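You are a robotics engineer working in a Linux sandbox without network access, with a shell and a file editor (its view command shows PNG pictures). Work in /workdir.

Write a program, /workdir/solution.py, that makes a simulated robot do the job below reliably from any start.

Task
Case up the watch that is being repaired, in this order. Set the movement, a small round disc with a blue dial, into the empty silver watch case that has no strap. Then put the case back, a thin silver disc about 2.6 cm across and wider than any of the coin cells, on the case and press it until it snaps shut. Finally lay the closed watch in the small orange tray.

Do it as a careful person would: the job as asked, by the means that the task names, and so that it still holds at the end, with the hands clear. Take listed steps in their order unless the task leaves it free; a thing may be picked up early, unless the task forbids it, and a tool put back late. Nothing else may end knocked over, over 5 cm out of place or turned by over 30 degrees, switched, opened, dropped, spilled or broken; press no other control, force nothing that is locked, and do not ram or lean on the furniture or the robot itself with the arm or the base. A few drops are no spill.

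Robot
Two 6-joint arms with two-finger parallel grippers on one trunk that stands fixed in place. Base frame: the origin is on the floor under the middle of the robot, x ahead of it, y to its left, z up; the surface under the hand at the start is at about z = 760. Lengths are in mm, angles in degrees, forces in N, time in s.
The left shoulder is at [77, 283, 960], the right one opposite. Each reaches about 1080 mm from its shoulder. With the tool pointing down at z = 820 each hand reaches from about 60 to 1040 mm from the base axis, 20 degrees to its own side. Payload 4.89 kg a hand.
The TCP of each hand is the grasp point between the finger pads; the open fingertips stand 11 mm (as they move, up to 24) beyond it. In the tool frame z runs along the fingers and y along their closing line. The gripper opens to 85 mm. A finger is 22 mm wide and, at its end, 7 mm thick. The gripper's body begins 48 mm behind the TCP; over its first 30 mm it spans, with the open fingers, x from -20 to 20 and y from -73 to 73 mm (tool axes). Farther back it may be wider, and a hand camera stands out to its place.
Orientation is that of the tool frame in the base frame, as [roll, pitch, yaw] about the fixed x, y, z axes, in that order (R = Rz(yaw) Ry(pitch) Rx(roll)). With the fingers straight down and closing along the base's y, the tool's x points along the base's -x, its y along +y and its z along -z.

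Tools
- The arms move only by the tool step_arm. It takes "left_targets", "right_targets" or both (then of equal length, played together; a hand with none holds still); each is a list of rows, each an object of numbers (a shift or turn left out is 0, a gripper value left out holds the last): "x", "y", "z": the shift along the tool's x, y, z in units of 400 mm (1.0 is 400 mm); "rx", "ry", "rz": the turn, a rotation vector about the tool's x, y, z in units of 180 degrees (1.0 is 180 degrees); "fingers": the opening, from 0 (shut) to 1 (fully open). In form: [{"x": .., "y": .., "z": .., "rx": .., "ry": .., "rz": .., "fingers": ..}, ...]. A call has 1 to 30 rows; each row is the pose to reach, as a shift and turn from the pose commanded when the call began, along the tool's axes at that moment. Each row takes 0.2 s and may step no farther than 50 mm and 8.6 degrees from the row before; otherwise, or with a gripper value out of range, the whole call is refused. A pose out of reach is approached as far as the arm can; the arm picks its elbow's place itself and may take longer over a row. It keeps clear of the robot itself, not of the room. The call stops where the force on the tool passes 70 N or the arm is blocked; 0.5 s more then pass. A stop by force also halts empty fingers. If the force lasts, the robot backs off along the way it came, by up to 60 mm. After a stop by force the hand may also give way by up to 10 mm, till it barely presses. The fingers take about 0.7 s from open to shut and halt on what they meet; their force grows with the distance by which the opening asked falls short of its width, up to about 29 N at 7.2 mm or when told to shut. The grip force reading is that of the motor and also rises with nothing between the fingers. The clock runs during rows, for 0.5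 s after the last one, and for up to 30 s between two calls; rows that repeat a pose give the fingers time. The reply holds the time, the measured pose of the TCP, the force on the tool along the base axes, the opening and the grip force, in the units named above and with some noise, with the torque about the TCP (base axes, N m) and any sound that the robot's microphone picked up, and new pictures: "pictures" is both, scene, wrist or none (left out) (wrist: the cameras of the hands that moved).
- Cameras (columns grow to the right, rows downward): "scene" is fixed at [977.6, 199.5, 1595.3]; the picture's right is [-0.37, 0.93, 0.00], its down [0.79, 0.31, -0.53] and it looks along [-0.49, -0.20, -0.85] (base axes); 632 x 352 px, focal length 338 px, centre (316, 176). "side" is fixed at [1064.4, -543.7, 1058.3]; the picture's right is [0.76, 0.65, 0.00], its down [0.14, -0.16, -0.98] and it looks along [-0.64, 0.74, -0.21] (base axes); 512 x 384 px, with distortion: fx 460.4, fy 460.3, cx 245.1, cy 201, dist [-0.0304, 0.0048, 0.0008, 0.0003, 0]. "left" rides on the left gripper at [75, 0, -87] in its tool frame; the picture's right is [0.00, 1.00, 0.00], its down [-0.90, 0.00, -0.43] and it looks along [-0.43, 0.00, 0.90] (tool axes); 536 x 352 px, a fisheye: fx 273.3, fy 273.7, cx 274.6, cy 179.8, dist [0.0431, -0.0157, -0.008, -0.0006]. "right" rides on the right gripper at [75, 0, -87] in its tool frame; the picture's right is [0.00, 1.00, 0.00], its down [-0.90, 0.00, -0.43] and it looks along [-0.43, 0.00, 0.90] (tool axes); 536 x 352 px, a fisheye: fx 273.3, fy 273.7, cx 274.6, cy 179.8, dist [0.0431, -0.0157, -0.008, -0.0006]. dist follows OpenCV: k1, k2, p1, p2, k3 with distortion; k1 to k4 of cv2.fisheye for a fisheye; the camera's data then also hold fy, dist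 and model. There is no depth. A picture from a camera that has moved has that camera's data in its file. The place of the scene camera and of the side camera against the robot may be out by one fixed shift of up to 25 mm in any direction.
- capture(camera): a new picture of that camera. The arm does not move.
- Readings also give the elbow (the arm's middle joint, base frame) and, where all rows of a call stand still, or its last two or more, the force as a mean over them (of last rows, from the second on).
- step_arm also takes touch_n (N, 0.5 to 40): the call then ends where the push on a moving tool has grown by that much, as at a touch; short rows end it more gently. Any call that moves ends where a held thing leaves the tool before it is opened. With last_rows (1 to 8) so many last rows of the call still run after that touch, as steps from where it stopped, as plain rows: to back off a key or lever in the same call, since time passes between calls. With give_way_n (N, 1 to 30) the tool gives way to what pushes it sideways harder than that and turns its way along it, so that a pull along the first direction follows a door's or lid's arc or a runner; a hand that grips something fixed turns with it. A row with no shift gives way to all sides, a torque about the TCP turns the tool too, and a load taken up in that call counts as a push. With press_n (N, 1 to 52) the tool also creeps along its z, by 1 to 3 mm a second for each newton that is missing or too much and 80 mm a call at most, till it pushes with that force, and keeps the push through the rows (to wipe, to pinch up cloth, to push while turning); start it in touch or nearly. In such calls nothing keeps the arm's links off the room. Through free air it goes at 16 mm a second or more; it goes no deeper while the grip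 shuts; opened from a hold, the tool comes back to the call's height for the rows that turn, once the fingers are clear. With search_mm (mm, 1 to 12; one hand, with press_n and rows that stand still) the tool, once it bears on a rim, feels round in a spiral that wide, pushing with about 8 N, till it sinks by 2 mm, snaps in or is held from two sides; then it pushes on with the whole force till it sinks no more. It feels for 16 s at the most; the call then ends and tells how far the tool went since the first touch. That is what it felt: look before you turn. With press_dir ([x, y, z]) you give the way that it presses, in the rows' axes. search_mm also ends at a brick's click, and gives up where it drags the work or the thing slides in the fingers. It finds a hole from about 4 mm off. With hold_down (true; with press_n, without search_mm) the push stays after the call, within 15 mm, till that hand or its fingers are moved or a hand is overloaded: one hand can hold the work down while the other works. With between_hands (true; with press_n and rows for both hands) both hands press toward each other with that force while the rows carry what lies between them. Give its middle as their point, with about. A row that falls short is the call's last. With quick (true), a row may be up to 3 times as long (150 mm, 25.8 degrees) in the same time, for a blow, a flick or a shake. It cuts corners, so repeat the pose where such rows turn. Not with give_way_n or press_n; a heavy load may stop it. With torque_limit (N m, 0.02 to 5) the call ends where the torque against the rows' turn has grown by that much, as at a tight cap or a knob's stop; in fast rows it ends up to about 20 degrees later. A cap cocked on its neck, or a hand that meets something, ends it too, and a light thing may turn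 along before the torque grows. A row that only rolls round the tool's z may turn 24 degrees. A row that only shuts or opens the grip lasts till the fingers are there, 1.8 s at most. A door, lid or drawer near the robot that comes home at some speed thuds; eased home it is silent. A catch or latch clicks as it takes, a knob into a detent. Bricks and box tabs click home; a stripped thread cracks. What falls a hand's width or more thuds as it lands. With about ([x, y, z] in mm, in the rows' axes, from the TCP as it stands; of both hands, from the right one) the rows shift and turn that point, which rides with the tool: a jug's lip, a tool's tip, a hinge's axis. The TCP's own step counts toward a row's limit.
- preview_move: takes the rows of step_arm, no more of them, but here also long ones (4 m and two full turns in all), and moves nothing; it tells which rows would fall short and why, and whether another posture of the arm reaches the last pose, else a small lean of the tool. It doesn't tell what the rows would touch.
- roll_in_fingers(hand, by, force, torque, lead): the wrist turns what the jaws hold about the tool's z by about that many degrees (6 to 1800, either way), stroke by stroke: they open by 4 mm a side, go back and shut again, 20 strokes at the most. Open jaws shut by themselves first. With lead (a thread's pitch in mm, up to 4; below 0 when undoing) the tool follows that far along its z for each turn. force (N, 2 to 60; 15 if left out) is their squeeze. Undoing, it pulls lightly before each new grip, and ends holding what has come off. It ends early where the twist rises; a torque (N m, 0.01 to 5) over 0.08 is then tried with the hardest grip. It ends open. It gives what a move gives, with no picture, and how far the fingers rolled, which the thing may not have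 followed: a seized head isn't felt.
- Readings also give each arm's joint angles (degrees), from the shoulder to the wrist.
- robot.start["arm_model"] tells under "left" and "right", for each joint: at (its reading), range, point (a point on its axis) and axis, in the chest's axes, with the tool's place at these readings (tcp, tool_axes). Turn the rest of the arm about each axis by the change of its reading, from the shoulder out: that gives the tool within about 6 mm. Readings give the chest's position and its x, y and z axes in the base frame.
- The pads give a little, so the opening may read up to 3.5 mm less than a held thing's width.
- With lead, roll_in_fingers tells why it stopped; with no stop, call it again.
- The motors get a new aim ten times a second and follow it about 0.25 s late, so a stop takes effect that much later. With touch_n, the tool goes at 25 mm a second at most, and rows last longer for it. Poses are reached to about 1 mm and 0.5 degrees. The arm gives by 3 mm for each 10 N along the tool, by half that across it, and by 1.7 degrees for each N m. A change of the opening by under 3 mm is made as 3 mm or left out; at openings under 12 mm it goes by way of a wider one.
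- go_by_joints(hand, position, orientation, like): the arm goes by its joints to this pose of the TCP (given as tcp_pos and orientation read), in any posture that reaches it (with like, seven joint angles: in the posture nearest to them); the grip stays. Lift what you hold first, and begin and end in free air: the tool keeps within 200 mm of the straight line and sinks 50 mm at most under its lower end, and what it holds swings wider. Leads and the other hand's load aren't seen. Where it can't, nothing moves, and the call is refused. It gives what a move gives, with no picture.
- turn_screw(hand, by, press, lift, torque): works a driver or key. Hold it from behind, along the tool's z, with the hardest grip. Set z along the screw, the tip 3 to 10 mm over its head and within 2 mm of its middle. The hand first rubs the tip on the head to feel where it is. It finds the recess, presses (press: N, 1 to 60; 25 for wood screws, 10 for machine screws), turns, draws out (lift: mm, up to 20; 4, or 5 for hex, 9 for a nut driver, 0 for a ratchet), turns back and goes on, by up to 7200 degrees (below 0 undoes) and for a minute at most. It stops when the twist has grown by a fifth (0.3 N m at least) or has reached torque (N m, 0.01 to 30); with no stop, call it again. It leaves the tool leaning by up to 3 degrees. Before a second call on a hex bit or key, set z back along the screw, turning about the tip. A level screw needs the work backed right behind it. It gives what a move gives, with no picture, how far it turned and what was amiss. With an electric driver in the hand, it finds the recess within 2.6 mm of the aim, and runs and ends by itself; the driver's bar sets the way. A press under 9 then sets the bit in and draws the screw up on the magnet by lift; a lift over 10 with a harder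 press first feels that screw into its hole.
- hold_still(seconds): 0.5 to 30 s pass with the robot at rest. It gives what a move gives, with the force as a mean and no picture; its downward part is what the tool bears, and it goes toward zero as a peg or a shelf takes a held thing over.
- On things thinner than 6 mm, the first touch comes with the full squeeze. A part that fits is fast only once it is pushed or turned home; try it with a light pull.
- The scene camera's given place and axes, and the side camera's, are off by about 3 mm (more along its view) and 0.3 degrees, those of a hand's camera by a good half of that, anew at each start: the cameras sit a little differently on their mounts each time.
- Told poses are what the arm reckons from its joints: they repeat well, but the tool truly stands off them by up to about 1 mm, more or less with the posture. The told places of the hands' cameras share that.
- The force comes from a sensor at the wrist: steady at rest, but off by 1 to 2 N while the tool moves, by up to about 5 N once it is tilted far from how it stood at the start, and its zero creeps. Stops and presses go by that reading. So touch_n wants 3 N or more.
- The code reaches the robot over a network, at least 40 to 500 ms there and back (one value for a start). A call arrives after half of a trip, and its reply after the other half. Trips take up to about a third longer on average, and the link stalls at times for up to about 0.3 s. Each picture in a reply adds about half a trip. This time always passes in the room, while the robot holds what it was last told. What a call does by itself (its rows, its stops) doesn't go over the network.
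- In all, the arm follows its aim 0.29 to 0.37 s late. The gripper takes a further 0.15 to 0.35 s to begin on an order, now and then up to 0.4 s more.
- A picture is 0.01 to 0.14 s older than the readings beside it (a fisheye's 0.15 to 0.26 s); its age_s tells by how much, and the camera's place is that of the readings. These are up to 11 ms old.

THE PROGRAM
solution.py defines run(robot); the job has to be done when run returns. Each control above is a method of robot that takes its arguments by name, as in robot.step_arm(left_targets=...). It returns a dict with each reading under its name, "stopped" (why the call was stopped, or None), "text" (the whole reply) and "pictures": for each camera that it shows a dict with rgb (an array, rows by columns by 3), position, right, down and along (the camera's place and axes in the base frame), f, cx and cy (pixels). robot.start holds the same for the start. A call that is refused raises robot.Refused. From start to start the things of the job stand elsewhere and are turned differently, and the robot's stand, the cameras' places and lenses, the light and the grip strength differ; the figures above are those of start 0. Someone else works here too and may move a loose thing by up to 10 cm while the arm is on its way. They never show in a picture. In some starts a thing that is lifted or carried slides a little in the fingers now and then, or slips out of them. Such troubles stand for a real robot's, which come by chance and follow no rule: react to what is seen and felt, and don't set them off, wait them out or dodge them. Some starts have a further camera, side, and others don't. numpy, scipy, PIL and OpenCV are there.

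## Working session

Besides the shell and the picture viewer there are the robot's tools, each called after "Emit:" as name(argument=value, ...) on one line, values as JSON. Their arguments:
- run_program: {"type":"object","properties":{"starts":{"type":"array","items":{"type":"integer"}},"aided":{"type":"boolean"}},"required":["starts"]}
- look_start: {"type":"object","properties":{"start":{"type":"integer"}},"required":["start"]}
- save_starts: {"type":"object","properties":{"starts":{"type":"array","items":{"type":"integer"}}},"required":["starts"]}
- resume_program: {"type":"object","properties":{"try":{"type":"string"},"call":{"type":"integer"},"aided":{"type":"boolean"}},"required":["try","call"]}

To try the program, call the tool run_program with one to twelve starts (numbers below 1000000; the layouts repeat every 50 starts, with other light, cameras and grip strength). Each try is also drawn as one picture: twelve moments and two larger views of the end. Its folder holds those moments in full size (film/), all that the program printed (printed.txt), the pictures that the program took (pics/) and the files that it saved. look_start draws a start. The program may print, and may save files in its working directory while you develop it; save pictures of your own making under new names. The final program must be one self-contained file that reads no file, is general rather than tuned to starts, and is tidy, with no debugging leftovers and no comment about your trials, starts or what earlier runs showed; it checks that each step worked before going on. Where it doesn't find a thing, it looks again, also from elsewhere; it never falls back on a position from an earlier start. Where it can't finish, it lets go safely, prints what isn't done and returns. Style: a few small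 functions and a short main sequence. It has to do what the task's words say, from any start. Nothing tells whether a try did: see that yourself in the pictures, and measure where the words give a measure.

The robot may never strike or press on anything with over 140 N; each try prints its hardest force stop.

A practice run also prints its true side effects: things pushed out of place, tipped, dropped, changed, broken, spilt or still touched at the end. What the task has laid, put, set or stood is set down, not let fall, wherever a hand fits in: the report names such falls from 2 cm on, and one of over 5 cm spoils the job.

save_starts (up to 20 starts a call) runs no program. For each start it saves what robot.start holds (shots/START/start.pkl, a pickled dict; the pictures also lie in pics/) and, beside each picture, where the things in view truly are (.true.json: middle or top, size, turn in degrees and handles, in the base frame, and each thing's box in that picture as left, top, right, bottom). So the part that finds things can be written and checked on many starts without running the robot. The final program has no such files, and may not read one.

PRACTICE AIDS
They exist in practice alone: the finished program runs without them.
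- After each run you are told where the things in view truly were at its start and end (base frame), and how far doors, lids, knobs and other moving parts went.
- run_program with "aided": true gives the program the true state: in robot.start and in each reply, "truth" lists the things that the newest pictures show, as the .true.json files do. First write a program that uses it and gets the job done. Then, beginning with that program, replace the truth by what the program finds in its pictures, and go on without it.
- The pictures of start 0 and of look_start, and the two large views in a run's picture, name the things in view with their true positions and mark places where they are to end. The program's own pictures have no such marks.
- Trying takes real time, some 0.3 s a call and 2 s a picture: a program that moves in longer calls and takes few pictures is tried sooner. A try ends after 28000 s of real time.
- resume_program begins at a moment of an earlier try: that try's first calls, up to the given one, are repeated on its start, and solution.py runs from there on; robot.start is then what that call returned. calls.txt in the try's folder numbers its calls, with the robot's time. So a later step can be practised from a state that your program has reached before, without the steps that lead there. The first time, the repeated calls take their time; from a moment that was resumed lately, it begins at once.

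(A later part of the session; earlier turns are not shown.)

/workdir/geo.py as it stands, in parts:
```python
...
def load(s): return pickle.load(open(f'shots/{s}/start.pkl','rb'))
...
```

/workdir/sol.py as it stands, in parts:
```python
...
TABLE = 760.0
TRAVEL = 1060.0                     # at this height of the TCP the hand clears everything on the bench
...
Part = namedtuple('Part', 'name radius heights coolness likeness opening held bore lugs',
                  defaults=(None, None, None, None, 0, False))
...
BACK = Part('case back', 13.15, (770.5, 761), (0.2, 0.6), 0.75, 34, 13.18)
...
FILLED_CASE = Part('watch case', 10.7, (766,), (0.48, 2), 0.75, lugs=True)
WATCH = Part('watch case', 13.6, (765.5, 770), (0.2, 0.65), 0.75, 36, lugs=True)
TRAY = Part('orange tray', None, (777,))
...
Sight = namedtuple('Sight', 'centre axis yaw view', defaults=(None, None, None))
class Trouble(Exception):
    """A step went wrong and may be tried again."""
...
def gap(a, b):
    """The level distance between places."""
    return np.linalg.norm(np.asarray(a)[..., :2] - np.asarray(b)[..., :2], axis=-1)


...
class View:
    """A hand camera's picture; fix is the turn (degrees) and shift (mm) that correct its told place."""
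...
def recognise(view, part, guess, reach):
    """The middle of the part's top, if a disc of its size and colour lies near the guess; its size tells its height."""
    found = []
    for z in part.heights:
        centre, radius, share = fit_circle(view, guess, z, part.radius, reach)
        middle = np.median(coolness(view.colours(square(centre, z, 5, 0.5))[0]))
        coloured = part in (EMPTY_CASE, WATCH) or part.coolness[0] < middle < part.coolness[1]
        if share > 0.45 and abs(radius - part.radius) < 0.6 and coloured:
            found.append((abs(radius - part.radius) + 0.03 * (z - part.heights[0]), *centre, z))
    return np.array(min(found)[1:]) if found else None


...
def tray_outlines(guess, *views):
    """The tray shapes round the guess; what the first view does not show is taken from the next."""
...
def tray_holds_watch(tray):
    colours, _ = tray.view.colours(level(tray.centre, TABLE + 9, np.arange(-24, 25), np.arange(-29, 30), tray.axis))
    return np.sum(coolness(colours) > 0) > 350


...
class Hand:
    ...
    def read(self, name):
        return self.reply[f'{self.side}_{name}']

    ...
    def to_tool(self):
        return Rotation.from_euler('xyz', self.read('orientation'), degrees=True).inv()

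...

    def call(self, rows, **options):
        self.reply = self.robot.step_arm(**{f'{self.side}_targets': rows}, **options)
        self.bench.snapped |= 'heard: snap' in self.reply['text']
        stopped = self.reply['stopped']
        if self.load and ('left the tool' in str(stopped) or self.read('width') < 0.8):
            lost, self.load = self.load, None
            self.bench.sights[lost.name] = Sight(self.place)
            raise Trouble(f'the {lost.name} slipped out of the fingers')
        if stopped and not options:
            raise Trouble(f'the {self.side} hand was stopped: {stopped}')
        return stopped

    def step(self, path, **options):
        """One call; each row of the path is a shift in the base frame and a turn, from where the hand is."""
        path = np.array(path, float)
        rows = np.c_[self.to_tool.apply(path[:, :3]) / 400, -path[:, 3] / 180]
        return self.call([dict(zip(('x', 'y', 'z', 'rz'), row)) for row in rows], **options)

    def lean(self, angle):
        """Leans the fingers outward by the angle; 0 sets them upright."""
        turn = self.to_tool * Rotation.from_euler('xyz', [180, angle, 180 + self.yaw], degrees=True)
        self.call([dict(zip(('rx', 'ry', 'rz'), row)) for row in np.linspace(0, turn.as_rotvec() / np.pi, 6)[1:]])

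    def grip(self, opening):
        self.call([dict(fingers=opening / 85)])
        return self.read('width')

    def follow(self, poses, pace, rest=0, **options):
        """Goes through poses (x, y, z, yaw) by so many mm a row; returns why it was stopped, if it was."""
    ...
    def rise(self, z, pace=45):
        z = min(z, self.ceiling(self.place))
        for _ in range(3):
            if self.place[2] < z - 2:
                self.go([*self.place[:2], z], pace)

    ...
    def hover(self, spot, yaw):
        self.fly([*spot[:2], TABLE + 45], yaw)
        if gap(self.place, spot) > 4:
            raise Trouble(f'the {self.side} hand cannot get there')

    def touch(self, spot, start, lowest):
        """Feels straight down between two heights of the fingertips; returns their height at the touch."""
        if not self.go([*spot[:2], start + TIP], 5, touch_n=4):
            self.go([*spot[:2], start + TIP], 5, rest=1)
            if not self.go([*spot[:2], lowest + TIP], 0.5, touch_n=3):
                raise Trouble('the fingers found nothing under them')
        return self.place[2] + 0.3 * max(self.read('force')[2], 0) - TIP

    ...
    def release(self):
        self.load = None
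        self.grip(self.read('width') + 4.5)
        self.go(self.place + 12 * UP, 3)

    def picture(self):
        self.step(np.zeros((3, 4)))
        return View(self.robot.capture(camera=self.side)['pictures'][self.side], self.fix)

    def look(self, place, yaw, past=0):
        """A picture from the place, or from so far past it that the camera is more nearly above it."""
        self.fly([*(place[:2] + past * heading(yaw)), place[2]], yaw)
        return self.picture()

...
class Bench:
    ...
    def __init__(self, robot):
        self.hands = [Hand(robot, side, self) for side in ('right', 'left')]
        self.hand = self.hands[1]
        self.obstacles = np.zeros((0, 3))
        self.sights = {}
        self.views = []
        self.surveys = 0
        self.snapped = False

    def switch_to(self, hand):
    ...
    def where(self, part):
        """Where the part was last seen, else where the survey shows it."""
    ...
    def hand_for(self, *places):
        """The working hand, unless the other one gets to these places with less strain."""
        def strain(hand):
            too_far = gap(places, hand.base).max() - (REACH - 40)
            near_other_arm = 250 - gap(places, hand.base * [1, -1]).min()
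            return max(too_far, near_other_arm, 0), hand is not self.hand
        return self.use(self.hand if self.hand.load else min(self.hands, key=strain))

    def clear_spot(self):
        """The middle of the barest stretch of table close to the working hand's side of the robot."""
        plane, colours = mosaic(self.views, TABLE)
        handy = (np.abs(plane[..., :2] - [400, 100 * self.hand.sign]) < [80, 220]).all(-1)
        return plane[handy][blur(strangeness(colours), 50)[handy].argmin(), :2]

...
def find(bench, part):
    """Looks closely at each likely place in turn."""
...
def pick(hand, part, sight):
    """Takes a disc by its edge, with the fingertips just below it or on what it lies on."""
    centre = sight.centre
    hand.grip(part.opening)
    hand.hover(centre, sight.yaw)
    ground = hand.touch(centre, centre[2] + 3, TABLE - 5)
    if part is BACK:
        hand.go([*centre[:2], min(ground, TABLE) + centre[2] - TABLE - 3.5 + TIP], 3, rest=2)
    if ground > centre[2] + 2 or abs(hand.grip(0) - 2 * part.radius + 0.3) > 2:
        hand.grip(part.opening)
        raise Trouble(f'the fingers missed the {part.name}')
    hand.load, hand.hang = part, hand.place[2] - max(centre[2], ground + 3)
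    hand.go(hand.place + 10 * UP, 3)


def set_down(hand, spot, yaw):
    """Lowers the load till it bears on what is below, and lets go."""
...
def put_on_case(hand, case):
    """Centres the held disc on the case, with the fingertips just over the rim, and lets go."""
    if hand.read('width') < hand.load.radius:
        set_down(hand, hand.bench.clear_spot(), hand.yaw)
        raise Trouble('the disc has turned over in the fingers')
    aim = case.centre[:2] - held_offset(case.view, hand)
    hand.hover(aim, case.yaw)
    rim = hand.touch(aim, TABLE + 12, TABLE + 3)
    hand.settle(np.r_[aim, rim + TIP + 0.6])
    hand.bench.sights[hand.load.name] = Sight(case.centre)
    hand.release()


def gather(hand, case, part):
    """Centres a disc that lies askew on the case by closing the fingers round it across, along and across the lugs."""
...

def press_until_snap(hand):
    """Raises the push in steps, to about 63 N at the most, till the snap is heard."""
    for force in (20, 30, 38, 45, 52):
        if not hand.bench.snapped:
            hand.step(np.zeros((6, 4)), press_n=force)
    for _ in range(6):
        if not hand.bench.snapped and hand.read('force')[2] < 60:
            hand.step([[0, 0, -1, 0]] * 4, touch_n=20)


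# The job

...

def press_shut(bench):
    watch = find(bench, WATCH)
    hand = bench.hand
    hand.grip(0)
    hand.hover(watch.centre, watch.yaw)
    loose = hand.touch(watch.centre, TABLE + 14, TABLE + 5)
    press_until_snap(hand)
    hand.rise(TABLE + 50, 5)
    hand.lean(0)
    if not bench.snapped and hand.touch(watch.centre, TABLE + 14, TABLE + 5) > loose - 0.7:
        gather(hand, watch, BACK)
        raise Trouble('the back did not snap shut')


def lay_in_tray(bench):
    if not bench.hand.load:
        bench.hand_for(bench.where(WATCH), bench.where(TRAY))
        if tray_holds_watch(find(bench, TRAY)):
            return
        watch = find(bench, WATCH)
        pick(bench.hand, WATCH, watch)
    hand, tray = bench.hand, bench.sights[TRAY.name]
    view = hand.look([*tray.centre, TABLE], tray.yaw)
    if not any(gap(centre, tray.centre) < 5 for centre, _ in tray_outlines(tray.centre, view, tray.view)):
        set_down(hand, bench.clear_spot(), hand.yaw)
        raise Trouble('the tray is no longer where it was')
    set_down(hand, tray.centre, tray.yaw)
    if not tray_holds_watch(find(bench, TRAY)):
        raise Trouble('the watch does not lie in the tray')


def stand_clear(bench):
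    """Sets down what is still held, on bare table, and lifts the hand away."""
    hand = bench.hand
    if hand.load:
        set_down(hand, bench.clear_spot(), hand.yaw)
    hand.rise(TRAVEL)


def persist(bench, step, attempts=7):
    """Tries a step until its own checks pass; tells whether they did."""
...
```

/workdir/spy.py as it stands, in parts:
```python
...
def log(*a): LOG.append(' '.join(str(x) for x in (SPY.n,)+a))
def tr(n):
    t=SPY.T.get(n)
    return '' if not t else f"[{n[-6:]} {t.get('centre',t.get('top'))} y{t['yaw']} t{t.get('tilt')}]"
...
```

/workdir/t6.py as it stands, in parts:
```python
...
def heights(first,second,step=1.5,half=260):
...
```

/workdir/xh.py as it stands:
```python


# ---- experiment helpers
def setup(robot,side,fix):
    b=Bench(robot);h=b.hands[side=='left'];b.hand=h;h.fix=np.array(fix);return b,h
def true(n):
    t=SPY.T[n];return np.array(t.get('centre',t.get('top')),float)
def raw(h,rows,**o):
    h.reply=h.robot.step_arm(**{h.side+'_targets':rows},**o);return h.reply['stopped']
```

View /workdir/v/a.png

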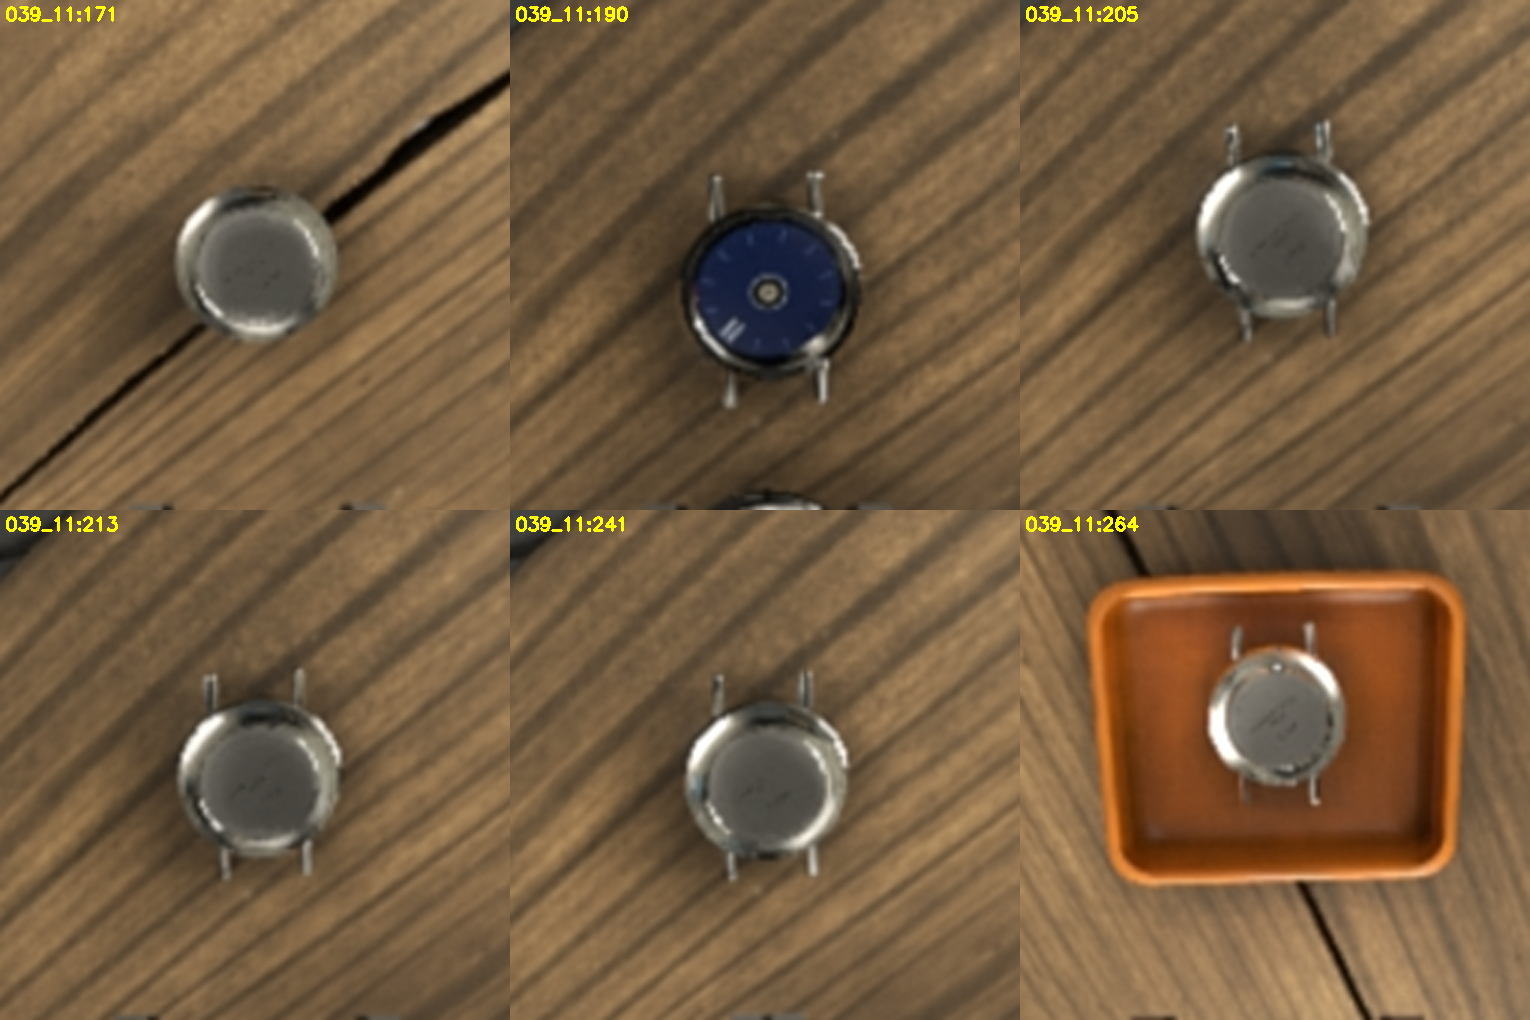

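```bash
cd /workdir
grep -B4 -A2 "pop" runs/024_start10/log.txt | cut -c1-200; echo; grep -B8 -A1 "pop" runs/034_start13/log.txt | cut -c1-200; grep -E "lies_right|cpu" runs/034_start13/log.txt runs/034_start10/log.txt | cut -c1-260; grep -hE "step press|touch 76[89]|touch 77" runs/039_start{17,20,32,37}/log.txt | cut -c1-120
```

```text
233 press {'press_n': 30} [-3.0, 1.5, 30.8] [318.5 129.6 793. ]
234 press {'press_n': 38} [-4.3, 2.3, 37.7] [319.  129.4 792.6]
235 !! stopped in row 4 (left hand): the force on the tool passed its limit at 70 N (the readings ['heard: snap'] [319.5, 129.1, 792.6] [329.9, -680.2, 1099.6]
235 press {'press_n': 45} [-0.6, 0.3, 1.8] [319.5 129.1 792.6]
236 !! None ['heard: pop'] [319.1, 129.3, 809.1] [330.0, -680.0, 1099.6]
236 candidates orange tray 26 [[423.5000915527344, -281.00006103515625]]
241 fit_circle   z765.5 R13.6 -> [320.25 133.2 ] r13.48 sh0.38

276 inspect_tray (array([ 413.04, -177.92]), 40.15599822998047, np.int64(40)) [s tray [413.0, -178.0, 763.0] y134.0 tNone]
276 tray_holds_watch False
280 fit_circle   z765.5 R13.6 -> [ 298.47 -104.48] r13.90 sh0.77
280 recognise watch case [ 298.47 -104.48  765.5 ] [h case [299.0, -105.0, 763.0] y-100.0 t0]
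284 fit_circle   z765.5 R13.6 -> [ 298.32 -104.76] r13.79 sh0.80
284 recognise watch case [ 298.32 -104.76  765.5 ] [h case [299.0, -105.0, 763.0] y-100.0 t0]
284 inspect_disc right watch case guess [ 298.07 -104.19] axis,yaw (80, np.int64(80)) hand [305.7 -65.5 808. ] [179.9, -0.2, -100.1]
290 touch 758.84 at [ 298.2 -104.8  782.6] off [-0.12 -0.04]
291 !! None ['heard: pop'] [329.8, 680.2, 1100.4] [298.3, -104.8, 783.8]
292 pick watch case w26.8 hang 18.3
runs/034_start13/log.txt:200 lies_right True [h case [298.0, -105.0, 763.0] y-99.0 t0] [vement [298.0, -105.0, 765.0] y25.0 t7] [e back [365.0, 120.0, 771.0] y90.0 t0]
runs/034_start13/log.txt:249 lies_right True [h case [298.0, -105.0, 763.0] y-100.0 t0] [vement [298.0, -105.0, 765.0] y29.0 t0] [e back [298.0, -105.0, 769.0] y90.0 t0]
runs/034_start13/log.txt:308 cpu 15 [e back [412.0, -177.0, 773.0] y41.0 t0] [h case [412.0, -178.0, 767.0] y-140.0 t0] [s tray [413.0, -178.0, 763.0] y134.0 tNone] [vement [412.0, -178.0, 769.0] y-4.0 t7]
runs/034_start10/log.txt:159 lies_right True [h case [316.0, 132.0, 763.0] y-143.0 t0] [vement [316.0, 132.0, 765.0] y153.0 t7] [e back [365.0, 270.0, 771.0] y90.0 t0]
runs/034_start10/log.txt:197 lies_right True [h case [316.0, 132.0, 763.0] y-143.0 t0] [vement [316.0, 132.0, 765.0] y153.0 t0] [e back [316.0, 132.0, 769.0] y75.0 t0]
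runs/034_start10/log.txt:256 cpu 14 [e back [423.0, -282.0, 772.0] y101.0 t0] [s tray [423.0, -282.0, 763.0] y-22.0 tNone] [h case [423.0, -282.0, 767.0] y-118.0 t0] [vement [423.0, -282.0, 768.0] y178.0 t5]
252 touch 768.95 at [ 417.7 -110.3  793.1] off [-0.02 -0.38]
253 step press {'press_n': 20} [-2.7, 1.0, 19.7] [ 418.1 -110.7  792.6]
254 step press {'press_n': 30} [-4.8, 2.8, 29.4] [ 418.8 -111.2  792.6]
255 step press {'press_n': 38} [-4.0, 2.8, 39.7] [ 419.3 -111.7  792.4]
256 step press {'press_n': 45} [-4.2, 2.2, 42.2] [ 419.5 -111.9  791.6]
239 touch 769.44 at [351.2  -2.7 793.5] off [-0.16  0.54]
240 step press {'press_n': 20} [-3.6, 3.2, 21.4] [351.7  -3.1 792.7]
241 step press {'press_n': 30} [-2.8, 2.8, 30.8] [352.   -3.5 792.6]
242 step press {'press_n': 38} [-3.7, 3.6, 38.9] [352.4  -4.3 792.5]
243 step press {'press_n': 45} [-3.5, 3.8, 44.1] [352.5  -4.2 791.6]
220 touch 769.35 at [288.4 251.5 793.5] off [0.68 0.33]
221 step press {'press_n': 20} [-6.9, 1.3, 30.2] [288.8 251.2 792.8]
222 step press {'press_n': 30} [-4.0, 1.8, 28.1] [288.9 251.5 791.7]
232 touch 768.99 at [266.7  29.1 793.2] off [-0.55  0.2 ]
233 step press {'press_n': 20} [-2.0, 1.6, 19.6] [267.3  28.  792.7]
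234 step press {'press_n': 30} [-2.2, 1.7, 29.9] [267.6  27.7 792.5]
235 step press {'press_n': 38} [-4.1, 1.3, 38.1] [267.9  27.5 792.4]
236 step press {'press_n': 45} [-2.4, 1.7, 45.9] [268.3  27.2 792.3]
237 step press {'press_n': 52} [-5.9, 3.2, 53.4] [268.7  27.1 791.4]
```

```bash
cd /workdir && grep -E "step press|touch 76[89]|touch 77|fit_camera|heard" runs/034_start13/log.txt runs/034_start10/log.txt runs/033_start{1,26}/log.txt runs/034_start35/log.txt | cut -c6-130; grep fit_camera runs/039_start11/log.txt
cat > x9.py <<'EOF'
def state(h,c,yaw):
    v=h.look(np.r_[c[:2],TABLE+50],yaw,past=40)
    log('STATE',*[tr(n) for n in('watch case','watch movement','case back')])
def _run(robot):
    b,h=setup(robot,'left',[0,0,0,0,0,0]);c=np.array([325.8,80.0]);yaw=h.yaw
    state(h,c,yaw)
    for k in range(3):
        b.snapped=False
        h.grip(0);h.hover(c,yaw);h.touch(c,TABLE+14,TABLE+5)
        press_until_snap(h)
        h.step(np.zeros((6,4)),press_n=52)
        h.rise(TABLE+50,5);h.lean(0)
        h.touch(c,TABLE+14,TABLE+5);h.rise(TABLE+50,5)
        state(h,c,yaw)
EOF
cat sol.py spy.py xh.py x9.py > solution.py
```

```text
034_start13/log.txt:111 fit_camera [-0.14  0.21  0.23  1.37  1.1   0.05]
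034_start13/log.txt:263 touch 769.35 at [ 297.4 -104.6  793.2] off [-0.67 -0.41]
034_start13/log.txt:264 step press {'press_n': 20} [-2.4, -1.5, 18.6] [ 297.9 -104.2  792.6]
034_start13/log.txt:265 step press {'press_n': 30} [-2.7, -1.0, 29.3] [ 298.3 -103.9  792.4]
034_start13/log.txt:266 step press {'press_n': 38} [-4.3, -2.1, 38.0] [ 299.1 -103.2  792.2]
034_start13/log.txt:267 step press {'press_n': 45} [-4.1, -1.6, 45.7] [ 299.5 -103.1  792.1]
034_start13/log.txt:268 step press {'press_n': 52} [-2.4, -2.3, 50.8] [ 299.9 -102.8  792.1]
034_start13/log.txt:269 !! None ['heard: snap'] [329.2, 680.3, 1100.3] [299.9, -102.6, 791.7]
034_start13/log.txt:269 step press {'touch_n': 20} [-3.3, -3.0, 52.6] [ 299.9 -102.6  791.7]
034_start13/log.txt:291 !! None ['heard: pop'] [329.8, 680.2, 1100.4] [298.3, -104.8, 783.8]
034_start10/log.txt:109 fit_camera [-0.24  0.04 -0.02  1.89  0.53  0.4 ]
034_start10/log.txt:211 touch 769.20 at [317.  130.5 793.5] off [0.21 0.3 ]
034_start10/log.txt:212 step press {'press_n': 20} [-1.6, 1.7, 18.5] [317.5 129.6 793.1]
034_start10/log.txt:213 step press {'press_n': 30} [-3.5, 1.7, 30.0] [317.8 129.4 792.9]
034_start10/log.txt:214 step press {'press_n': 38} [-5.6, 3.5, 39.4] [318.3 129.2 792.8]
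034_start10/log.txt:215 !! None ['heard: snap'] [318.5, 128.7, 791.9] [328.8, -679.6, 1100.5]
034_start10/log.txt:215 step press {'press_n': 45} [-6.1, 4.3, 45.3] [318.5 128.7 791.9]
033_start1/log.txt:108 fit_camera [-0.19 -0.27 -0.08  0.95 -0.36 -0.42]
033_start1/log.txt:230 touch 769.09 at [474.2 268.  793.3] off [0.02 0.33]
033_start1/log.txt:231 step press {'press_n': 20} [-4.8, 0.9, 21.5] [474.6 267.7 792.8]
033_start1/log.txt:232 step press {'press_n': 30} [-4.2, 2.1, 28.7] [475.2 267.4 792.7]
033_start1/log.txt:233 step press {'press_n': 38} [-3.9, 1.2, 37.1] [475.9 267.5 792.3]
033_start1/log.txt:234 step press {'press_n': 45} [-3.2, 0.1, 44.2] [476.4 267.6 792.2]
033_start1/log.txt:235 !! None ['heard: snap'] [476.4, 267.2, 791.7] [328.9, -680.0, 1099.4]
033_start1/log.txt:235 step press {'press_n': 52} [-4.2, 1.2, 50.9] [476.4 267.2 791.7]
033_start26/log.txt:109 fit_camera [-0.24  0.15  0.22  2.54  0.25 -4.1 ]
033_start26/log.txt:220 touch 769.34 at [340.6 214.3 793.4] off [0.13 0.49]
033_start26/log.txt:221 step press {'press_n': 20} [1.3, -0.7, 16.5] [341.3 213.9 793. ]
033_start26/log.txt:222 !! None ['heard: snap'] [341.4, 213.9, 792.0] [326.6, -680.2, 1100.2]
033_start26/log.txt:222 step press {'press_n': 30} [-2.1, -0.2, 27.8] [341.4 213.9 792. ]
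034_start35/log.txt:109 fit_camera [-0.24  0.34 -0.21 -0.43  0.56 -0.07]
034_start35/log.txt:379 touch 769.37 at [362.5  29.5 793.4] off [0.1  0.16]
034_start35/log.txt:380 step press {'press_n': 20} [0.7, 1.4, 18.5] [363.   28.8 792.8]
034_start35/log.txt:381 step press {'press_n': 30} [-1.5, 2.9, 29.0] [363.3  28.4 792.6]
034_start35/log.txt:382 step press {'press_n': 38} [-1.8, 3.0, 38.8] [363.8  28.4 792.6]
034_start35/log.txt:383 !! None ['heard: snap'] [364.0, 28.3, 791.3] [327.8, -680.0, 1100.2]
034_start35/log.txt:383 step press {'press_n': 45} [-3.0, 2.4, 43.9] [364.   28.3 791.3]
111 fit_camera [ 0.04  0.16  0.2  -0.71 -0.64 -0.85]
```

Emit:
resume_program(try="039_start11", call=227, aided=true)

```text
start 11: the program ran to its end; ended at 464 s after 75 calls; force stops 0; side effects: none; picture: runs/040_start11/film.png
truly, at the start (base frame, mm): watch movement middle [867.0, 109.0, 762.0], turned 90.0 degrees; watch case well top [325.0, 81.0, 763.0], turned 65.0 degrees; watch case middle [325.0, 81.0, 763.0], turned 143.0 degrees; orange parts tray top [412.0, -345.0, 763.0], turned -19.0 degrees; lid middle [565.0, -375.0, 970.0], turned 90.0 degrees; eyeglass loupe middle [600.0, -200.0, 776.0], turned 90.0 degrees; water bottle middle [565.0, -375.0, 866.0], turned 90.0 degrees; heart mirror middle [696.0, 151.0, 773.0], turned 90.0 degrees; cell box lid middle [706.0, 216.0, 781.0], turned to -0.0 degrees (shut 0.0, open 150.0); blue watch short strap middle [568.0, 277.0, 762.0], turned to -0.0 degrees (shut -100.0, open 35.0); scent bottle middle [790.0, -284.0, 809.0], turned 85.0 degrees; display stand middle [747.0, -125.0, 794.0], turned 52.0 degrees; cell box middle [706.0, 216.0, 770.0], turned 82.0 degrees; press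 ram middle [755.0, 224.0, 801.0], slid to 0.0 (shut -14.0, open 2.0); long spring bar middle [583.0, 85.0, 765.0], turned 130.0 degrees; press lever middle [789.0, 266.0, 850.0], turned to 0.0 degrees (shut -59.0, open 7.0)
truly, at the end (base frame, mm): watch movement middle [327.0, 79.0, 765.0], turned 98.0 degrees; watch case well top [327.0, 79.0, 763.0], turned 65.0 degrees; watch case middle [327.0, 79.0, 763.0], turned 143.0 degrees; orange parts tray top [412.0, -345.0, 763.0], turned -19.0 degrees; case back middle [327.0, 79.0, 768.0], turned 91.0 degrees; black cap middle [415.0, 220.0, 765.0], turned 90.0 degrees; lid middle [565.0, -375.0, 970.0], turned 90.0 degrees; bar box lid middle [579.0, 50.0, 777.0], turned to -0.0 degrees (shut 0.0, open 170.0); spring bar box middle [578.0, 50.0, 768.0], turned 90.0 degrees; small spray bottle trigger middle [823.0, -648.0, 940.0], turned to -0.0 degrees (shut 0.0, open 20.0); black watch short strap middle [617.0, -42.0, 762.0], turned to 0.6 degrees (shut -100.0, open 35.0); movement holder middle [575.0, -135.0, 765.0], turned 90.0 degrees; water bottle middle [565.0, -375.0, 866.0], turned 90.0 degrees; blue watch short strap middle [568.0, 277.0, 762.0], turned to -0.0 degrees (shut -100.0, open 35.0); lid middle [867.0, -284.0, 860.0], turned 170.0 degrees; tester arm middle [597.0, -535.0, 819.0], turned to -0.0 degrees (shut 0.0, open 36.0)
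truly, parts that move: cell box lid turns from 0 (shut) to 150 (open) degrees: -0 at the start, -0 to -0 on the way, -0 at the end; blue watch short strap turns from -100 (shut) to 35 (open) degrees: -0 at the start, -0 to -0 on the way, -0 at the end; press ram slides from -14 (shut) to 2 (open) mm: 0 at the start, 0 to 0 on the way, 0 at the end; press lever turns from -59 (shut) to 7 (open) degrees: 0 at the start, 0 to 0 on the way, 0 at the end; bar box lid turns from 0 (shut) to 170 (open) degrees: -0 at the start, -0 to -0 on the way, -0 at the end; mint pack lid turns from 0 (shut) to 130 (open) degrees: -0 at the start, -0 to -0 on the way, -0 at the end; clove pack lid turns from 0 (shut) to 130 (open) degrees: 0 at the start, 0 to 0 on the way, 0 at the end; black watch short strap turns from -100 (shut) to 35 (open) degrees: 0.6 at the start, 0.6 to 0.6 on the way, 0.6 at the end
```

```bash
cd /workdir && cut -c1-190 runs/040_start11/log.txt
```

```text
3 STATE [h case [325.0, 80.0, 763.0] y143.0 t0] [vement [325.0, 80.0, 765.0] y97.0 t9] [e back [326.0, 80.0, 769.0] y91.0 t0]
9 touch 769.14 at [325.9  80.1 793.2] off [0.1 0.1]
10 step press {'press_n': 20} [-2.6, 2.5, 19.8] [326.3  79.5 792.8]
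11 step press {'press_n': 30} [-2.9, 3.1, 30.7] [326.6  79.1 792.6]
12 step press {'press_n': 38} [-4.3, 4.8, 38.5] [327.3  78.5 792.5]
13 !! None ['heard: snap'] [327.5, 78.5, 791.2] [728.3, -442.4, 1101.3]
13 step press {'press_n': 45} [-4.5, 1.4, 43.6] [327.5  78.5 791.2]
14 step press {'press_n': 52} [-2.8, 5.0, 51.0] [327.7  78.1 791.4]
20 touch 767.96 at [325.8  79.8 791.9] off [ 0.  -0.2]
24 STATE [h case [326.0, 80.0, 763.0] y143.0 t0] [vement [326.0, 80.0, 765.0] y98.0 t6] [e back [326.0, 80.0, 768.0] y91.0 t0]
30 touch 767.99 at [325.6  80.2 791.9] off [-0.2  0.2]
31 step press {'press_n': 20} [-1.9, 1.0, 19.4] [326.3  79.5 791. ]
32 step press {'press_n': 30} [-1.7, 1.7, 29.6] [327.1  78.9 790.8]
33 step press {'press_n': 38} [-2.1, 0.9, 37.4] [327.6  78.7 790.8]
34 step press {'press_n': 45} [-1.5, 2.7, 45.8] [328.3  78.2 790.6]
35 step press {'press_n': 52} [-1.5, -0.1, 51.2] [328.8  77.9 790.5]
36 step press {'touch_n': 20} [-1.0, 0.7, 52.2] [329.1  77.7 790.6]
37 step press {'touch_n': 20} [-2.0, 0.7, 56.3] [329.4  77.5 790.6]
38 step press {'touch_n': 20} [0.5, 1.0, 57.3] [329.5  77.4 790.6]
39 step press {'touch_n': 20} [-0.5, 1.6, 60.9] [329.6  77.3 790.5]
40 step press {'press_n': 52} [-0.2, -1.1, 52.8] [329.5  77.3 790.6]
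46 touch 768.15 at [325.4  80.1 792. ] off [-0.4  0.1]
50 STATE [h case [327.0, 80.0, 763.0] y142.0 t0] [vement [327.0, 80.0, 765.0] y98.0 t6] [e back [327.0, 80.0, 768.0] y91.0 t0]
56 touch 767.99 at [325.7  80.5 791.9] off [-0.1  0.5]
57 step press {'press_n': 20} [-1.5, 1.4, 19.2] [326.5  80.  791.1]
58 step press {'press_n': 30} [0.0, 1.7, 29.6] [326.9  79.1 790.9]
59 step press {'press_n': 38} [-1.4, 0.5, 37.3] [327.5  78.9 790.8]
60 step press {'press_n': 45} [-1.6, 1.1, 43.4] [327.9  78.6 790.7]
61 step press {'press_n': 52} [-1.9, 1.9, 50.4] [328.7  78.2 790.7]
62 step press {'touch_n': 20} [-1.8, 1.5, 55.4] [329.   78.  790.7]
63 step press {'touch_n': 20} [-1.2, 0.8, 55.5] [329.2  77.7 790.9]
64 step press {'touch_n': 20} [-0.2, 1.8, 61.3] [329.5  77.5 790.8]
65 step press {'press_n': 52} [0.5, 0.2, 51.9] [329.4  77.5 790.9]
71 touch 768.21 at [325.7  78.8 792. ] off [-0.1 -1.2]
75 STATE [h case [327.0, 79.0, 763.0] y143.0 t0] [vement [327.0, 79.0, 765.0] y98.0 t6] [e back [327.0, 79.0, 768.0] y91.0 t0]
75 cpu 0 [vement [327.0, 79.0, 765.0] y98.0 t6] [h case [327.0, 79.0, 763.0] y143.0 t0] [e back [327.0, 79.0, 768.0] y91.0 t0] [s tray [412.0, -345.0, 763.0] y-19.0 tNone]
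```

```bash
cd /workdir && cat > x9.py <<'EOF'
def state(h,c,yaw):
    v=h.look(np.r_[c[:2],TABLE+50],yaw,past=40)
    log('STATE',*[tr(n) for n in('watch case','watch movement','case back')])
def _run(robot):
    b,h=setup(robot,'right',[0,0,0,0,0,0]);c=np.array([298.3,-104.4]);yaw=h.yaw
    h.rise(TABLE+50,5);h.lean(0)
    h.touch(c,TABLE+14,TABLE+5);h.rise(TABLE+50,5)
    state(h,c,yaw)
    for k in range(2):
        h.grip(0);h.hover(c,yaw);h.touch(c,TABLE+14,TABLE+5)
        h.step(np.zeros((6,4)),press_n=30);h.step(np.zeros((10,4)),press_n=52)
        h.rise(TABLE+50,5);h.lean(0)
        h.touch(c,TABLE+14,TABLE+5);h.rise(TABLE+50,5)
        state(h,c,yaw)
        pick(h,WATCH,Sight(np.r_[c,765.5],0,yaw));set_down(h,c,yaw);h.rise(TABLE+50)
EOF
cat sol.py spy.py xh.py x9.py > solution.py
```

```text
(no output)
```

Emit:
resume_program(try="034_start13", call=269, aided=true)

```text
start 13: the program ran to its end; ended at 652 s after 79 calls; force stops 1, the hardest at 70 N; side effects: none; picture: runs/041_start13/film.png
truly, at the start (base frame, mm): watch movement middle [815.0, -28.0, 762.0], turned -105.0 degrees; watch case well top [298.0, -105.0, 763.0], turned -177.0 degrees; watch case middle [298.0, -105.0, 763.0], turned -99.0 degrees; orange parts tray top [413.0, -178.0, 763.0], turned 134.0 degrees; blue watch short strap middle [518.0, 177.0, 762.0], turned to -0.0 degrees (shut -100.0, open 35.0); lid middle [515.0, -475.0, 970.0], turned 90.0 degrees; eyeglass loupe middle [550.0, -300.0, 776.0], turned 90.0 degrees; cell box lid middle [656.0, 116.0, 781.0], turned to -0.0 degrees (shut 0.0, open 150.0); stopped watch middle [520.0, 230.0, 765.0], turned 176.0 degrees; heart mirror middle [646.0, 51.0, 773.0], turned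 90.0 degrees; display stand middle [697.0, -224.0, 794.0], turned 52.0 degrees; cell box middle [656.0, 116.0, 770.0], turned 82.0 degrees; tape roll middle [683.0, -197.0, 784.0], turned 90.0 degrees; press lever middle [739.0, 167.0, 850.0], turned to 0.0 degrees (shut -59.0, open 7.0); press ram middle [705.0, 124.0, 801.0], slid to 0.0 (shut -14.0, open 2.0); scent bottle middle [740.0, -384.0, 809.0], turned 85.0 degrees
truly, at the end (base frame, mm): watch movement middle [298.0, -104.0, 765.0], turned 28.0 degrees; watch case well top [298.0, -104.0, 763.0], turned -178.0 degrees; watch case middle [298.0, -104.0, 763.0], turned -100.0 degrees; orange parts tray top [413.0, -178.0, 763.0], turned 134.0 degrees; case back middle [298.0, -104.0, 768.0], turned 90.0 degrees; parts tray middle [413.0, -178.0, 769.0], turned 130.0 degrees; black cap middle [365.0, 120.0, 765.0], turned 90.0 degrees; bar box lid middle [529.0, -50.0, 777.0], turned to -0.0 degrees (shut 0.0, open 170.0); spring bar box middle [528.0, -50.0, 768.0], turned 90.0 degrees; short spring bar middle [544.0, -87.0, 765.0], turned 60.0 degrees; long spring bar middle [533.0, -15.0, 765.0], turned 130.0 degrees; medium spring bar middle [544.0, -51.0, 765.0], turned 88.0 degrees; movement holder middle [525.0, -235.0, 765.0], turned 90.0 degrees; long spring bar middle [544.0, -15.0, 765.0], turned 116.0 degrees; black watch short strap middle [567.0, -141.0, 762.0], turned to 0.6 degrees (shut -100.0, open 35.0); eyeglass loupe middle [550.0, -300.0, 776.0], turned 90.0 degrees
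truly, parts that move: blue watch short strap turns from -100 (shut) to 35 (open) degrees: -0 at the start, -0 to -0 on the way, -0 at the end; cell box lid turns from 0 (shut) to 150 (open) degrees: -0 at the start, -0 to -0 on the way, -0 at the end; press lever turns from -59 (shut) to 7 (open) degrees: 0 at the start, 0 to 0 on the way, 0 at the end; press ram slides from -14 (shut) to 2 (open) mm: 0 at the start, 0 to 0 on the way, 0 at the end; blue watch long strap turns from -100 (shut) to 35 (open) degrees: -0.1 at the start, -0.1 to -0.1 on the way, -0.1 at the end; black watch short strap turns from -100 (shut) to 35 (open) degrees: 0.6 at the start, 0.6 to 0.6 on the way, 0.6 at the end; buckle strap end turns from -100 (shut) to 100 (open) degrees: -0.3 at the start, -0.3 to -0.3 on the way, -0.3 at the end; blue strap end turns from -100 (shut) to 100 (open) degrees: -0 at the start, -0 to -0 on the way, -0 at the end
```

```bash
cd /workdir && cut -c1-190 runs/041_start13/log.txt
```

```text
6 !! stopped in row 17 (right hand): the force on the tool changed by as much as was asked; the ['heard: pop'] [329.7, 680.1, 1100.3] [298.5, -103.6, 792.0]
6 touch 768.21 at [ 298.5 -103.6  792. ] off [0.2 0.8]
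7 !! None ['heard: snap'] [329.7, 680.1, 1100.2] [298.4, -103.6, 810.5]
10 STATE [h case [299.0, -105.0, 763.0] y-100.0 t0] [vement [299.0, -105.0, 765.0] y29.0 t7] [e back [299.0, -105.0, 768.0] y90.0 t0]
16 touch 768.66 at [ 298.5 -104.9  792.3] off [ 0.2 -0.5]
17 step press {'press_n': 30} [-0.8, -0.8, 19.3] [ 299.6 -103.8  791.4]
18 !! stopped in row 4 (right hand): the force on the tool passed its limit at 70 N (the reading [] [329.7, 680.0, 1100.3] [299.9, -103.5, 792.1]
18 step press {'press_n': 52} [-0.7, -0.1, 4.8] [ 299.9 -103.5  792.1]
23 touch 768.51 at [ 297.8 -104.2  792.3] off [-0.5  0.2]
27 STATE [h case [300.0, -104.0, 763.0] y-100.0 t0] [vement [300.0, -104.0, 765.0] y28.0 t6] [e back [300.0, -104.0, 768.0] y90.0 t0]
33 touch 759.08 at [ 298.8 -104.5  782.9] off [ 0.5 -0.1]
35 pick watch case w26.8 hang 18.2
40 touch 759.84 at [ 297.8 -105.1  783.6] off [-0.5 -0.7]
50 touch 768.67 at [ 298.5 -104.2  792.4] off [0.2 0.2]
51 step press {'press_n': 30} [-4.3, -2.5, 30.2] [ 298.9 -103.8  791.9]
52 step press {'press_n': 52} [-4.2, -2.2, 48.9] [ 300.3 -103.3  791.6]
58 touch 768.73 at [ 298.2 -104.3  792.4] off [-0.1  0.1]
62 STATE [h case [299.0, -104.0, 763.0] y-100.0 t0] [vement [299.0, -104.0, 765.0] y28.0 t6] [e back [299.0, -104.0, 768.0] y90.0 t0]
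68 touch 758.95 at [ 298.7 -104.7  782.8] off [ 0.4 -0.3]
70 pick watch case w26.8 hang 18.1
75 touch 759.92 at [ 298.2 -104.4  783.8] off [-0.1  0. ]
79 cpu 0 [s tray [413.0, -178.0, 763.0] y134.0 tNone] [e back [298.0, -104.0, 768.0] y90.0 t0] [vement [298.0, -104.0, 765.0] y28.0 t6] [h case [298.0, -104.0, 763.0] y-100.0 t0]
```

```bash
cd /workdir
python - <<'EOF'
s=open('sol.py').read()
def rep(a,b,n=1):
    global s
    assert s.count(a)==n,(s.count(a),a)
    s=s.replace(a,b)
rep("abs(radius - part.radius) + 0.03 * (z - part.heights[0]), *centre, z","abs(radius - part.radius) + 0.03 * abs(z - part.heights[0]) - share, *centre, z")
rep("Part('watch case', 13.6, (765.5, 770)","Part('watch case', 13.7, (765.5, 772)")
rep('''        self.bench.snapped |= 'heard: snap' in self.reply['text']
        stopped = self.reply['stopped']
        if self.load and ('left the tool' in str(stopped) or self.read('width') < 0.8):
            lost, self.load = self.load, None
            self.bench.sights[lost.name] = Sight(self.place)
''','''        self.listen()
        stopped = self.reply['stopped']
        if self.load and ('left the tool' in str(stopped) or self.read('width') < 2 * self.load.radius - 3.3):
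            lost, self.load = self.load, None
            self.bench.sights[lost.name] = Sight(self.place)
            self.grip(lost.opening)
''')
rep('''    def call(self, rows, **options):''','''    def listen(self, reply):
        """Keeps track of whether the back was last heard to snap shut or to pop open."""
        for line in reply['text'].splitlines():
            for sound in ('snap', 'pop'):
                if line.startswith('heard') and sound in line:
                    self.bench.last_sound = sound
        return reply

    def call(self, rows, **options):''')
rep('''        self.reply = self.robot.step_arm(**{f'{self.side}_targets': rows}, **options)
        self.listen()
''','''        self.reply = self.listen(self.robot.step_arm(**{f'{self.side}_targets': rows}, **options))
''')
rep("View(self.robot.capture(camera=self.side)['pictures'][self.side], self.fix)","View(self.listen(self.robot.capture(camera=self.side))['pictures'][self.side], self.fix)")
rep("        self.snapped = False\n","        self.last_sound = None\n")
rep("abs(hand.grip(0) - 2 * part.radius + 0.3) > 2:","abs(hand.grip(2 * part.radius - 5) - 2 * part.radius + 0.5) > 2:")
rep('''    if hand.read('width') < hand.load.radius:
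        set_down(hand, hand.bench.clear_spot(), hand.yaw)
        raise Trouble('the disc has turned over in the fingers')
''','')
a=s.index('def press_until_snap');b=s.index('# The job')
s=s[:a]+'''def press(hand):
    """Raises the push in steps till one step past a new snap, and to about 63 N at the most."""
    before = hand.bench.last_sound
    for force in (20, 30, 38, 45, 52, 52):
        snapped = hand.bench.last_sound == 'snap' != before
        hand.step(np.zeros((6, 4)), press_n=force)
        if snapped:
            return
    for _ in range(6):
        if hand.bench.last_sound != 'snap' and hand.read('force')[2] < 60:
            hand.step([[0, 0, -1, 0]] * 4, touch_n=20)


'''+s[b:]
a=s.index('def press_shut');b=s.index('def stand_clear')
s=s[:a]+'''def press_shut(bench):
    """A back that is shut has snapped and lies about a millimetre lower than before."""
    watch = find(bench, WATCH)
    hand = bench.hand
    hand.grip(0)
    hand.hover(watch.centre, watch.yaw)
    loose = hand.touch(watch.centre, TABLE + 16, TABLE + 5)
    for _ in range(3):
        press(hand)
        hand.rise(TABLE + 45, 5)
        hand.lean(0)
        sunk = loose - hand.touch(watch.centre, TABLE + 16, TABLE + 5)
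        if bench.last_sound is None or bench.last_sound == 'snap' and sunk > 0.9:
            break
    hand.rise(TABLE + 50, 5)
    if bench.last_sound is None and sunk < 0.7:
        gather(hand, watch, BACK)
        raise Trouble('the back did not snap shut')
    check_shut(bench)


def check_shut(bench):
    if bench.last_sound == 'pop':
        if bench.hand.load:
            set_down(bench.hand, bench.hand.place, bench.hand.yaw)
        raise Trouble('the back popped open')


def lay_in_tray(bench):
    if not bench.hand.load:
        if bench.last_sound == 'pop':
            press_shut(bench)
        bench.hand_for(bench.where(WATCH), bench.where(TRAY))
        if tray_holds_watch(find(bench, TRAY)):
            return check_shut(bench)
        watch = find(bench, WATCH)
        pick(bench.hand, WATCH, watch)
        check_shut(bench)
    hand, tray = bench.hand, bench.sights[TRAY.name]
    view = hand.look([*tray.centre, TABLE], tray.yaw)
    if not any(gap(centre, tray.centre) < 5 for centre, _ in tray_outlines(tray.centre, view, tray.view)):
        set_down(hand, bench.clear_spot(), hand.yaw)
        raise Trouble('the tray is no longer where it was')
    set_down(hand, tray.centre, tray.yaw)
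    if not tray_holds_watch(find(bench, TRAY)):
        raise Trouble('the watch does not lie in the tray')
    check_shut(bench)


'''+s[b:]
open('sol.py','w').write(s)
EOF
grep -n "heard" -r runs/039_start11/*.txt runs/034_start20/log.txt | head -5; grep fit_camera runs/033_start1/log.txt; cat x6.py | head -40
```

```text
runs/039_start11/log.txt:80:224 !! None ['heard: snap'] [328.6, 77.8, 791.8] [728.3, -442.5, 1101.2]
runs/039_start11/log.txt:82:226 !! None ['heard: pop'] [326.6, 79.0, 808.3] [729.0, -442.4, 1100.5]
runs/034_start20/log.txt:69:357 !! stopped in row 8 (left hand): the held thing left the tool; the commanded pose is now the  ['heard: thud'] [297.6, 417.8, 1100.4] [329.0, -680.3, 1100.2]
108 fit_camera [-0.19 -0.27 -0.08  0.95 -0.36 -0.42]
def edge_x(v,y,x0=190,x1=290):
    xs=np.arange(x0,x1,0.1)
    col,seen=v.colours(level([0,y],TABLE,xs,np.r_[-45:-18:1,18:45:1]))
    w=(col@[0.75,0.25,-0.95]).mean(1);d=ndimage.gaussian_filter1d(w,4,order=1)*seen.all(1)
    return xs[d.argmax()]
def see(h,yaw=0):
    g=true('case back');v=h.look([*g[:2],TABLE+50],yaw,past=40);g=true('case back')
    c,r,sh=fit_circle(v,g+[1,1,0],761.3,13.15,4);e=edge_x(v,c[1]);log('SEE',c,'edge',e,tr('case back'),h.place);return c,e
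def drag(h,c,to):
    h.grip(0);p=c+[5,0];h.hover(p,90);z=h.touch(p,TABLE+6,TABLE-3)
    h.go(h.place-0.8*UP,1,rest=2);log('TRY drag f',h.read('force'),z)
    h.go(h.place+np.r_[to-c,0],2,rest=3);log('TRY drag end f',h.read('force'),h.place)
    h.go(h.place+8*UP,2)
def _run(robot):
    b,h=setup(robot,'left',[-0.19,-0.27,-0.08,0.95,-0.36,-0.42])
    spot=np.array([262.,100.]);h.hover(spot,0);h.touch(spot,TABLE+6,TABLE-5);h.release()
    c,e=see(h)
    drag(h,c,np.array([e+5,c[1]]));c,e=see(h)
    drag(h,c,np.array([e+2,c[1]]));c,e=see(h)
    h.grip(34);p=np.array([e-11-3,c[1]]);h.hover(p,0)
    log('TRY down',h.go([*p,TABLE-6+TIP],3,touch_n=4),h.place)
    log('TRY side',h.go(h.place+[6,0,0],0.4,touch_n=3),h.place,h.read('force'))
    h.go(h.place-[0.5,0,0],1,rest=2);log('TRY',h.place,h.read('force'))
    h.picture()
    w=h.grip(0);h.picture();log('TRY w',w,tr('case back'),h.read('force'))
    try: h.go(h.place+20*UP,2)
    except Trouble as t: log(t)
    h.picture();log('TRY w',h.read('width'),tr('case back'))
```

```bash
cd /workdir && cat > x10.py <<'EOF'
def _run(robot):
    b,h=setup(robot,'left',[-0.19,-0.27,-0.08,0.95,-0.36,-0.42])
    spot=np.array([330.,150.]);h.hover(spot,0);h.touch(spot,TABLE+6,TABLE-5);h.release()
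    h.rise(TRAVEL)
    def prev(p,yaw):
        d=np.r_[p,yaw]-np.r_[h.place,h.yaw]
        row=dict(zip(('x','y','z','rz'),np.r_[h.to_tool.apply(d[:3])/400,-d[3]/180]))
        t=robot.preview_move(left_targets=[row])['text']
        return 'ok' if 'every row' in t else t[40:130]
    for p in([330,300],[330,450],[330,600],[330,750]):
        h.follow([[*p,TRAVEL,0]],45);h.picture();log(h.place)
        for q in ([221,p[1]],[260,p[1]],[300,p[1]]): log(q,[prev([*q,785],y) for y in(0,-45,90)])
    for q in ([221,550],[221,650],[271,550],[271,650]): log(q,[prev([*q,785],y) for y in(0,-45,90)])
EOF
cat sol.py spy.py xh.py x10.py > solution.py
```

```text
(no output)
```

Emit:
resume_program(try="033_start1", call=193, aided=true)

```text
start 1: the program ran to its end; ended at 353 s after 68 calls; force stops 0; side effects: none; picture: runs/042_start1/film.png
truly, at the start (base frame, mm): watch movement middle [817.0, 109.0, 762.0], turned 90.0 degrees; watch case well top [382.0, 306.0, 763.0], turned 27.0 degrees; watch case middle [382.0, 306.0, 763.0], turned 105.0 degrees; orange parts tray top [380.0, -202.0, 763.0], turned -163.0 degrees; tape roll middle [683.0, -98.0, 784.0], turned 90.0 degrees; display stand middle [697.0, -125.0, 794.0], turned 52.0 degrees; black chronograph middle [624.0, -31.0, 766.0], turned 99.0 degrees; mesh strap middle [692.0, -29.0, 764.0], turned 70.0 degrees; black watch long strap middle [697.0, -21.0, 762.0], turned to -0.3 degrees (shut -100.0, open 35.0); black watch short strap middle [567.0, -42.0, 762.0], turned to 0.6 degrees (shut -100.0, open 35.0); fitness band middle [753.0, -20.0, 769.0], turned 82.0 degrees; mesh strap middle middle [704.0, 4.0, 763.0], turned to 0.0 degrees (shut -90.0, open 90.0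); strap buckle middle [666.0, 30.0, 764.0], turned 100.0 degrees; red nozzle middle [745.0, -69.0, 764.0], turned 155.0 degrees; bracelet watch middle [670.0, 65.0, 773.0], turned 28.0 degrees; lid middle [816.0, 439.0, 968.0], turned 70.0 degrees
truly, at the end (base frame, mm): watch movement middle [473.0, 267.0, 765.0], turned 45.0 degrees; watch case well top [473.0, 267.0, 763.0], turned 27.0 degrees; watch case middle [473.0, 267.0, 763.0], turned 105.0 degrees; orange parts tray top [380.0, -202.0, 763.0], turned -163.0 degrees; cleaner cover middle [593.0, -740.0, 861.0], turned to -0.0 degrees (shut 0.0, open 100.0); lid middle [515.0, -375.0, 970.0], turned 90.0 degrees; tester arm middle [547.0, -535.0, 819.0], turned to -0.0 degrees (shut 0.0, open 36.0); ultrasonic cleaner middle [602.0, -740.0, 809.0], turned 90.0 degrees; plastic beaker middle [515.0, -460.0, 815.0], turned 90.0 degrees; cell tester middle [565.0, -555.0, 783.0], turned 90.0 degrees; water bottle middle [515.0, -375.0, 866.0], turned 90.0 degrees
truly, parts that move: black watch long strap turns from -100 (shut) to 35 (open) degrees: -0.3 at the start, -0.3 to -0.3 on the way, -0.3 at the end; black watch short strap turns from -100 (shut) to 35 (open) degrees: 0.6 at the start, 0.6 to 0.6 on the way, 0.6 at the end; mesh strap middle turns from -90 (shut) to 90 (open) degrees: 0 at the start, 0 to 0 on the way, 0 at the end; blue watch short strap turns from -100 (shut) to 35 (open) degrees: -0 at the start, -0 to -0 on the way, -0 at the end; bar box lid turns from 0 (shut) to 170 (open) degrees: -0 at the start, -0 to -0 on the way, -0 at the end; blue watch long strap turns from -100 (shut) to 35 (open) degrees: -0.1 at the start, -0.1 to -0.1 on the way, -0.1 at the end; cell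 box lid turns from 0 (shut) to 150 (open) degrees: -0 at the start, -0 to -0 on the way, -0 at the end; cleaner cover turns from 0 (shut) to 100 (open) degrees: -0 at the start, -0 to -0 on the way, -0 at the end
```

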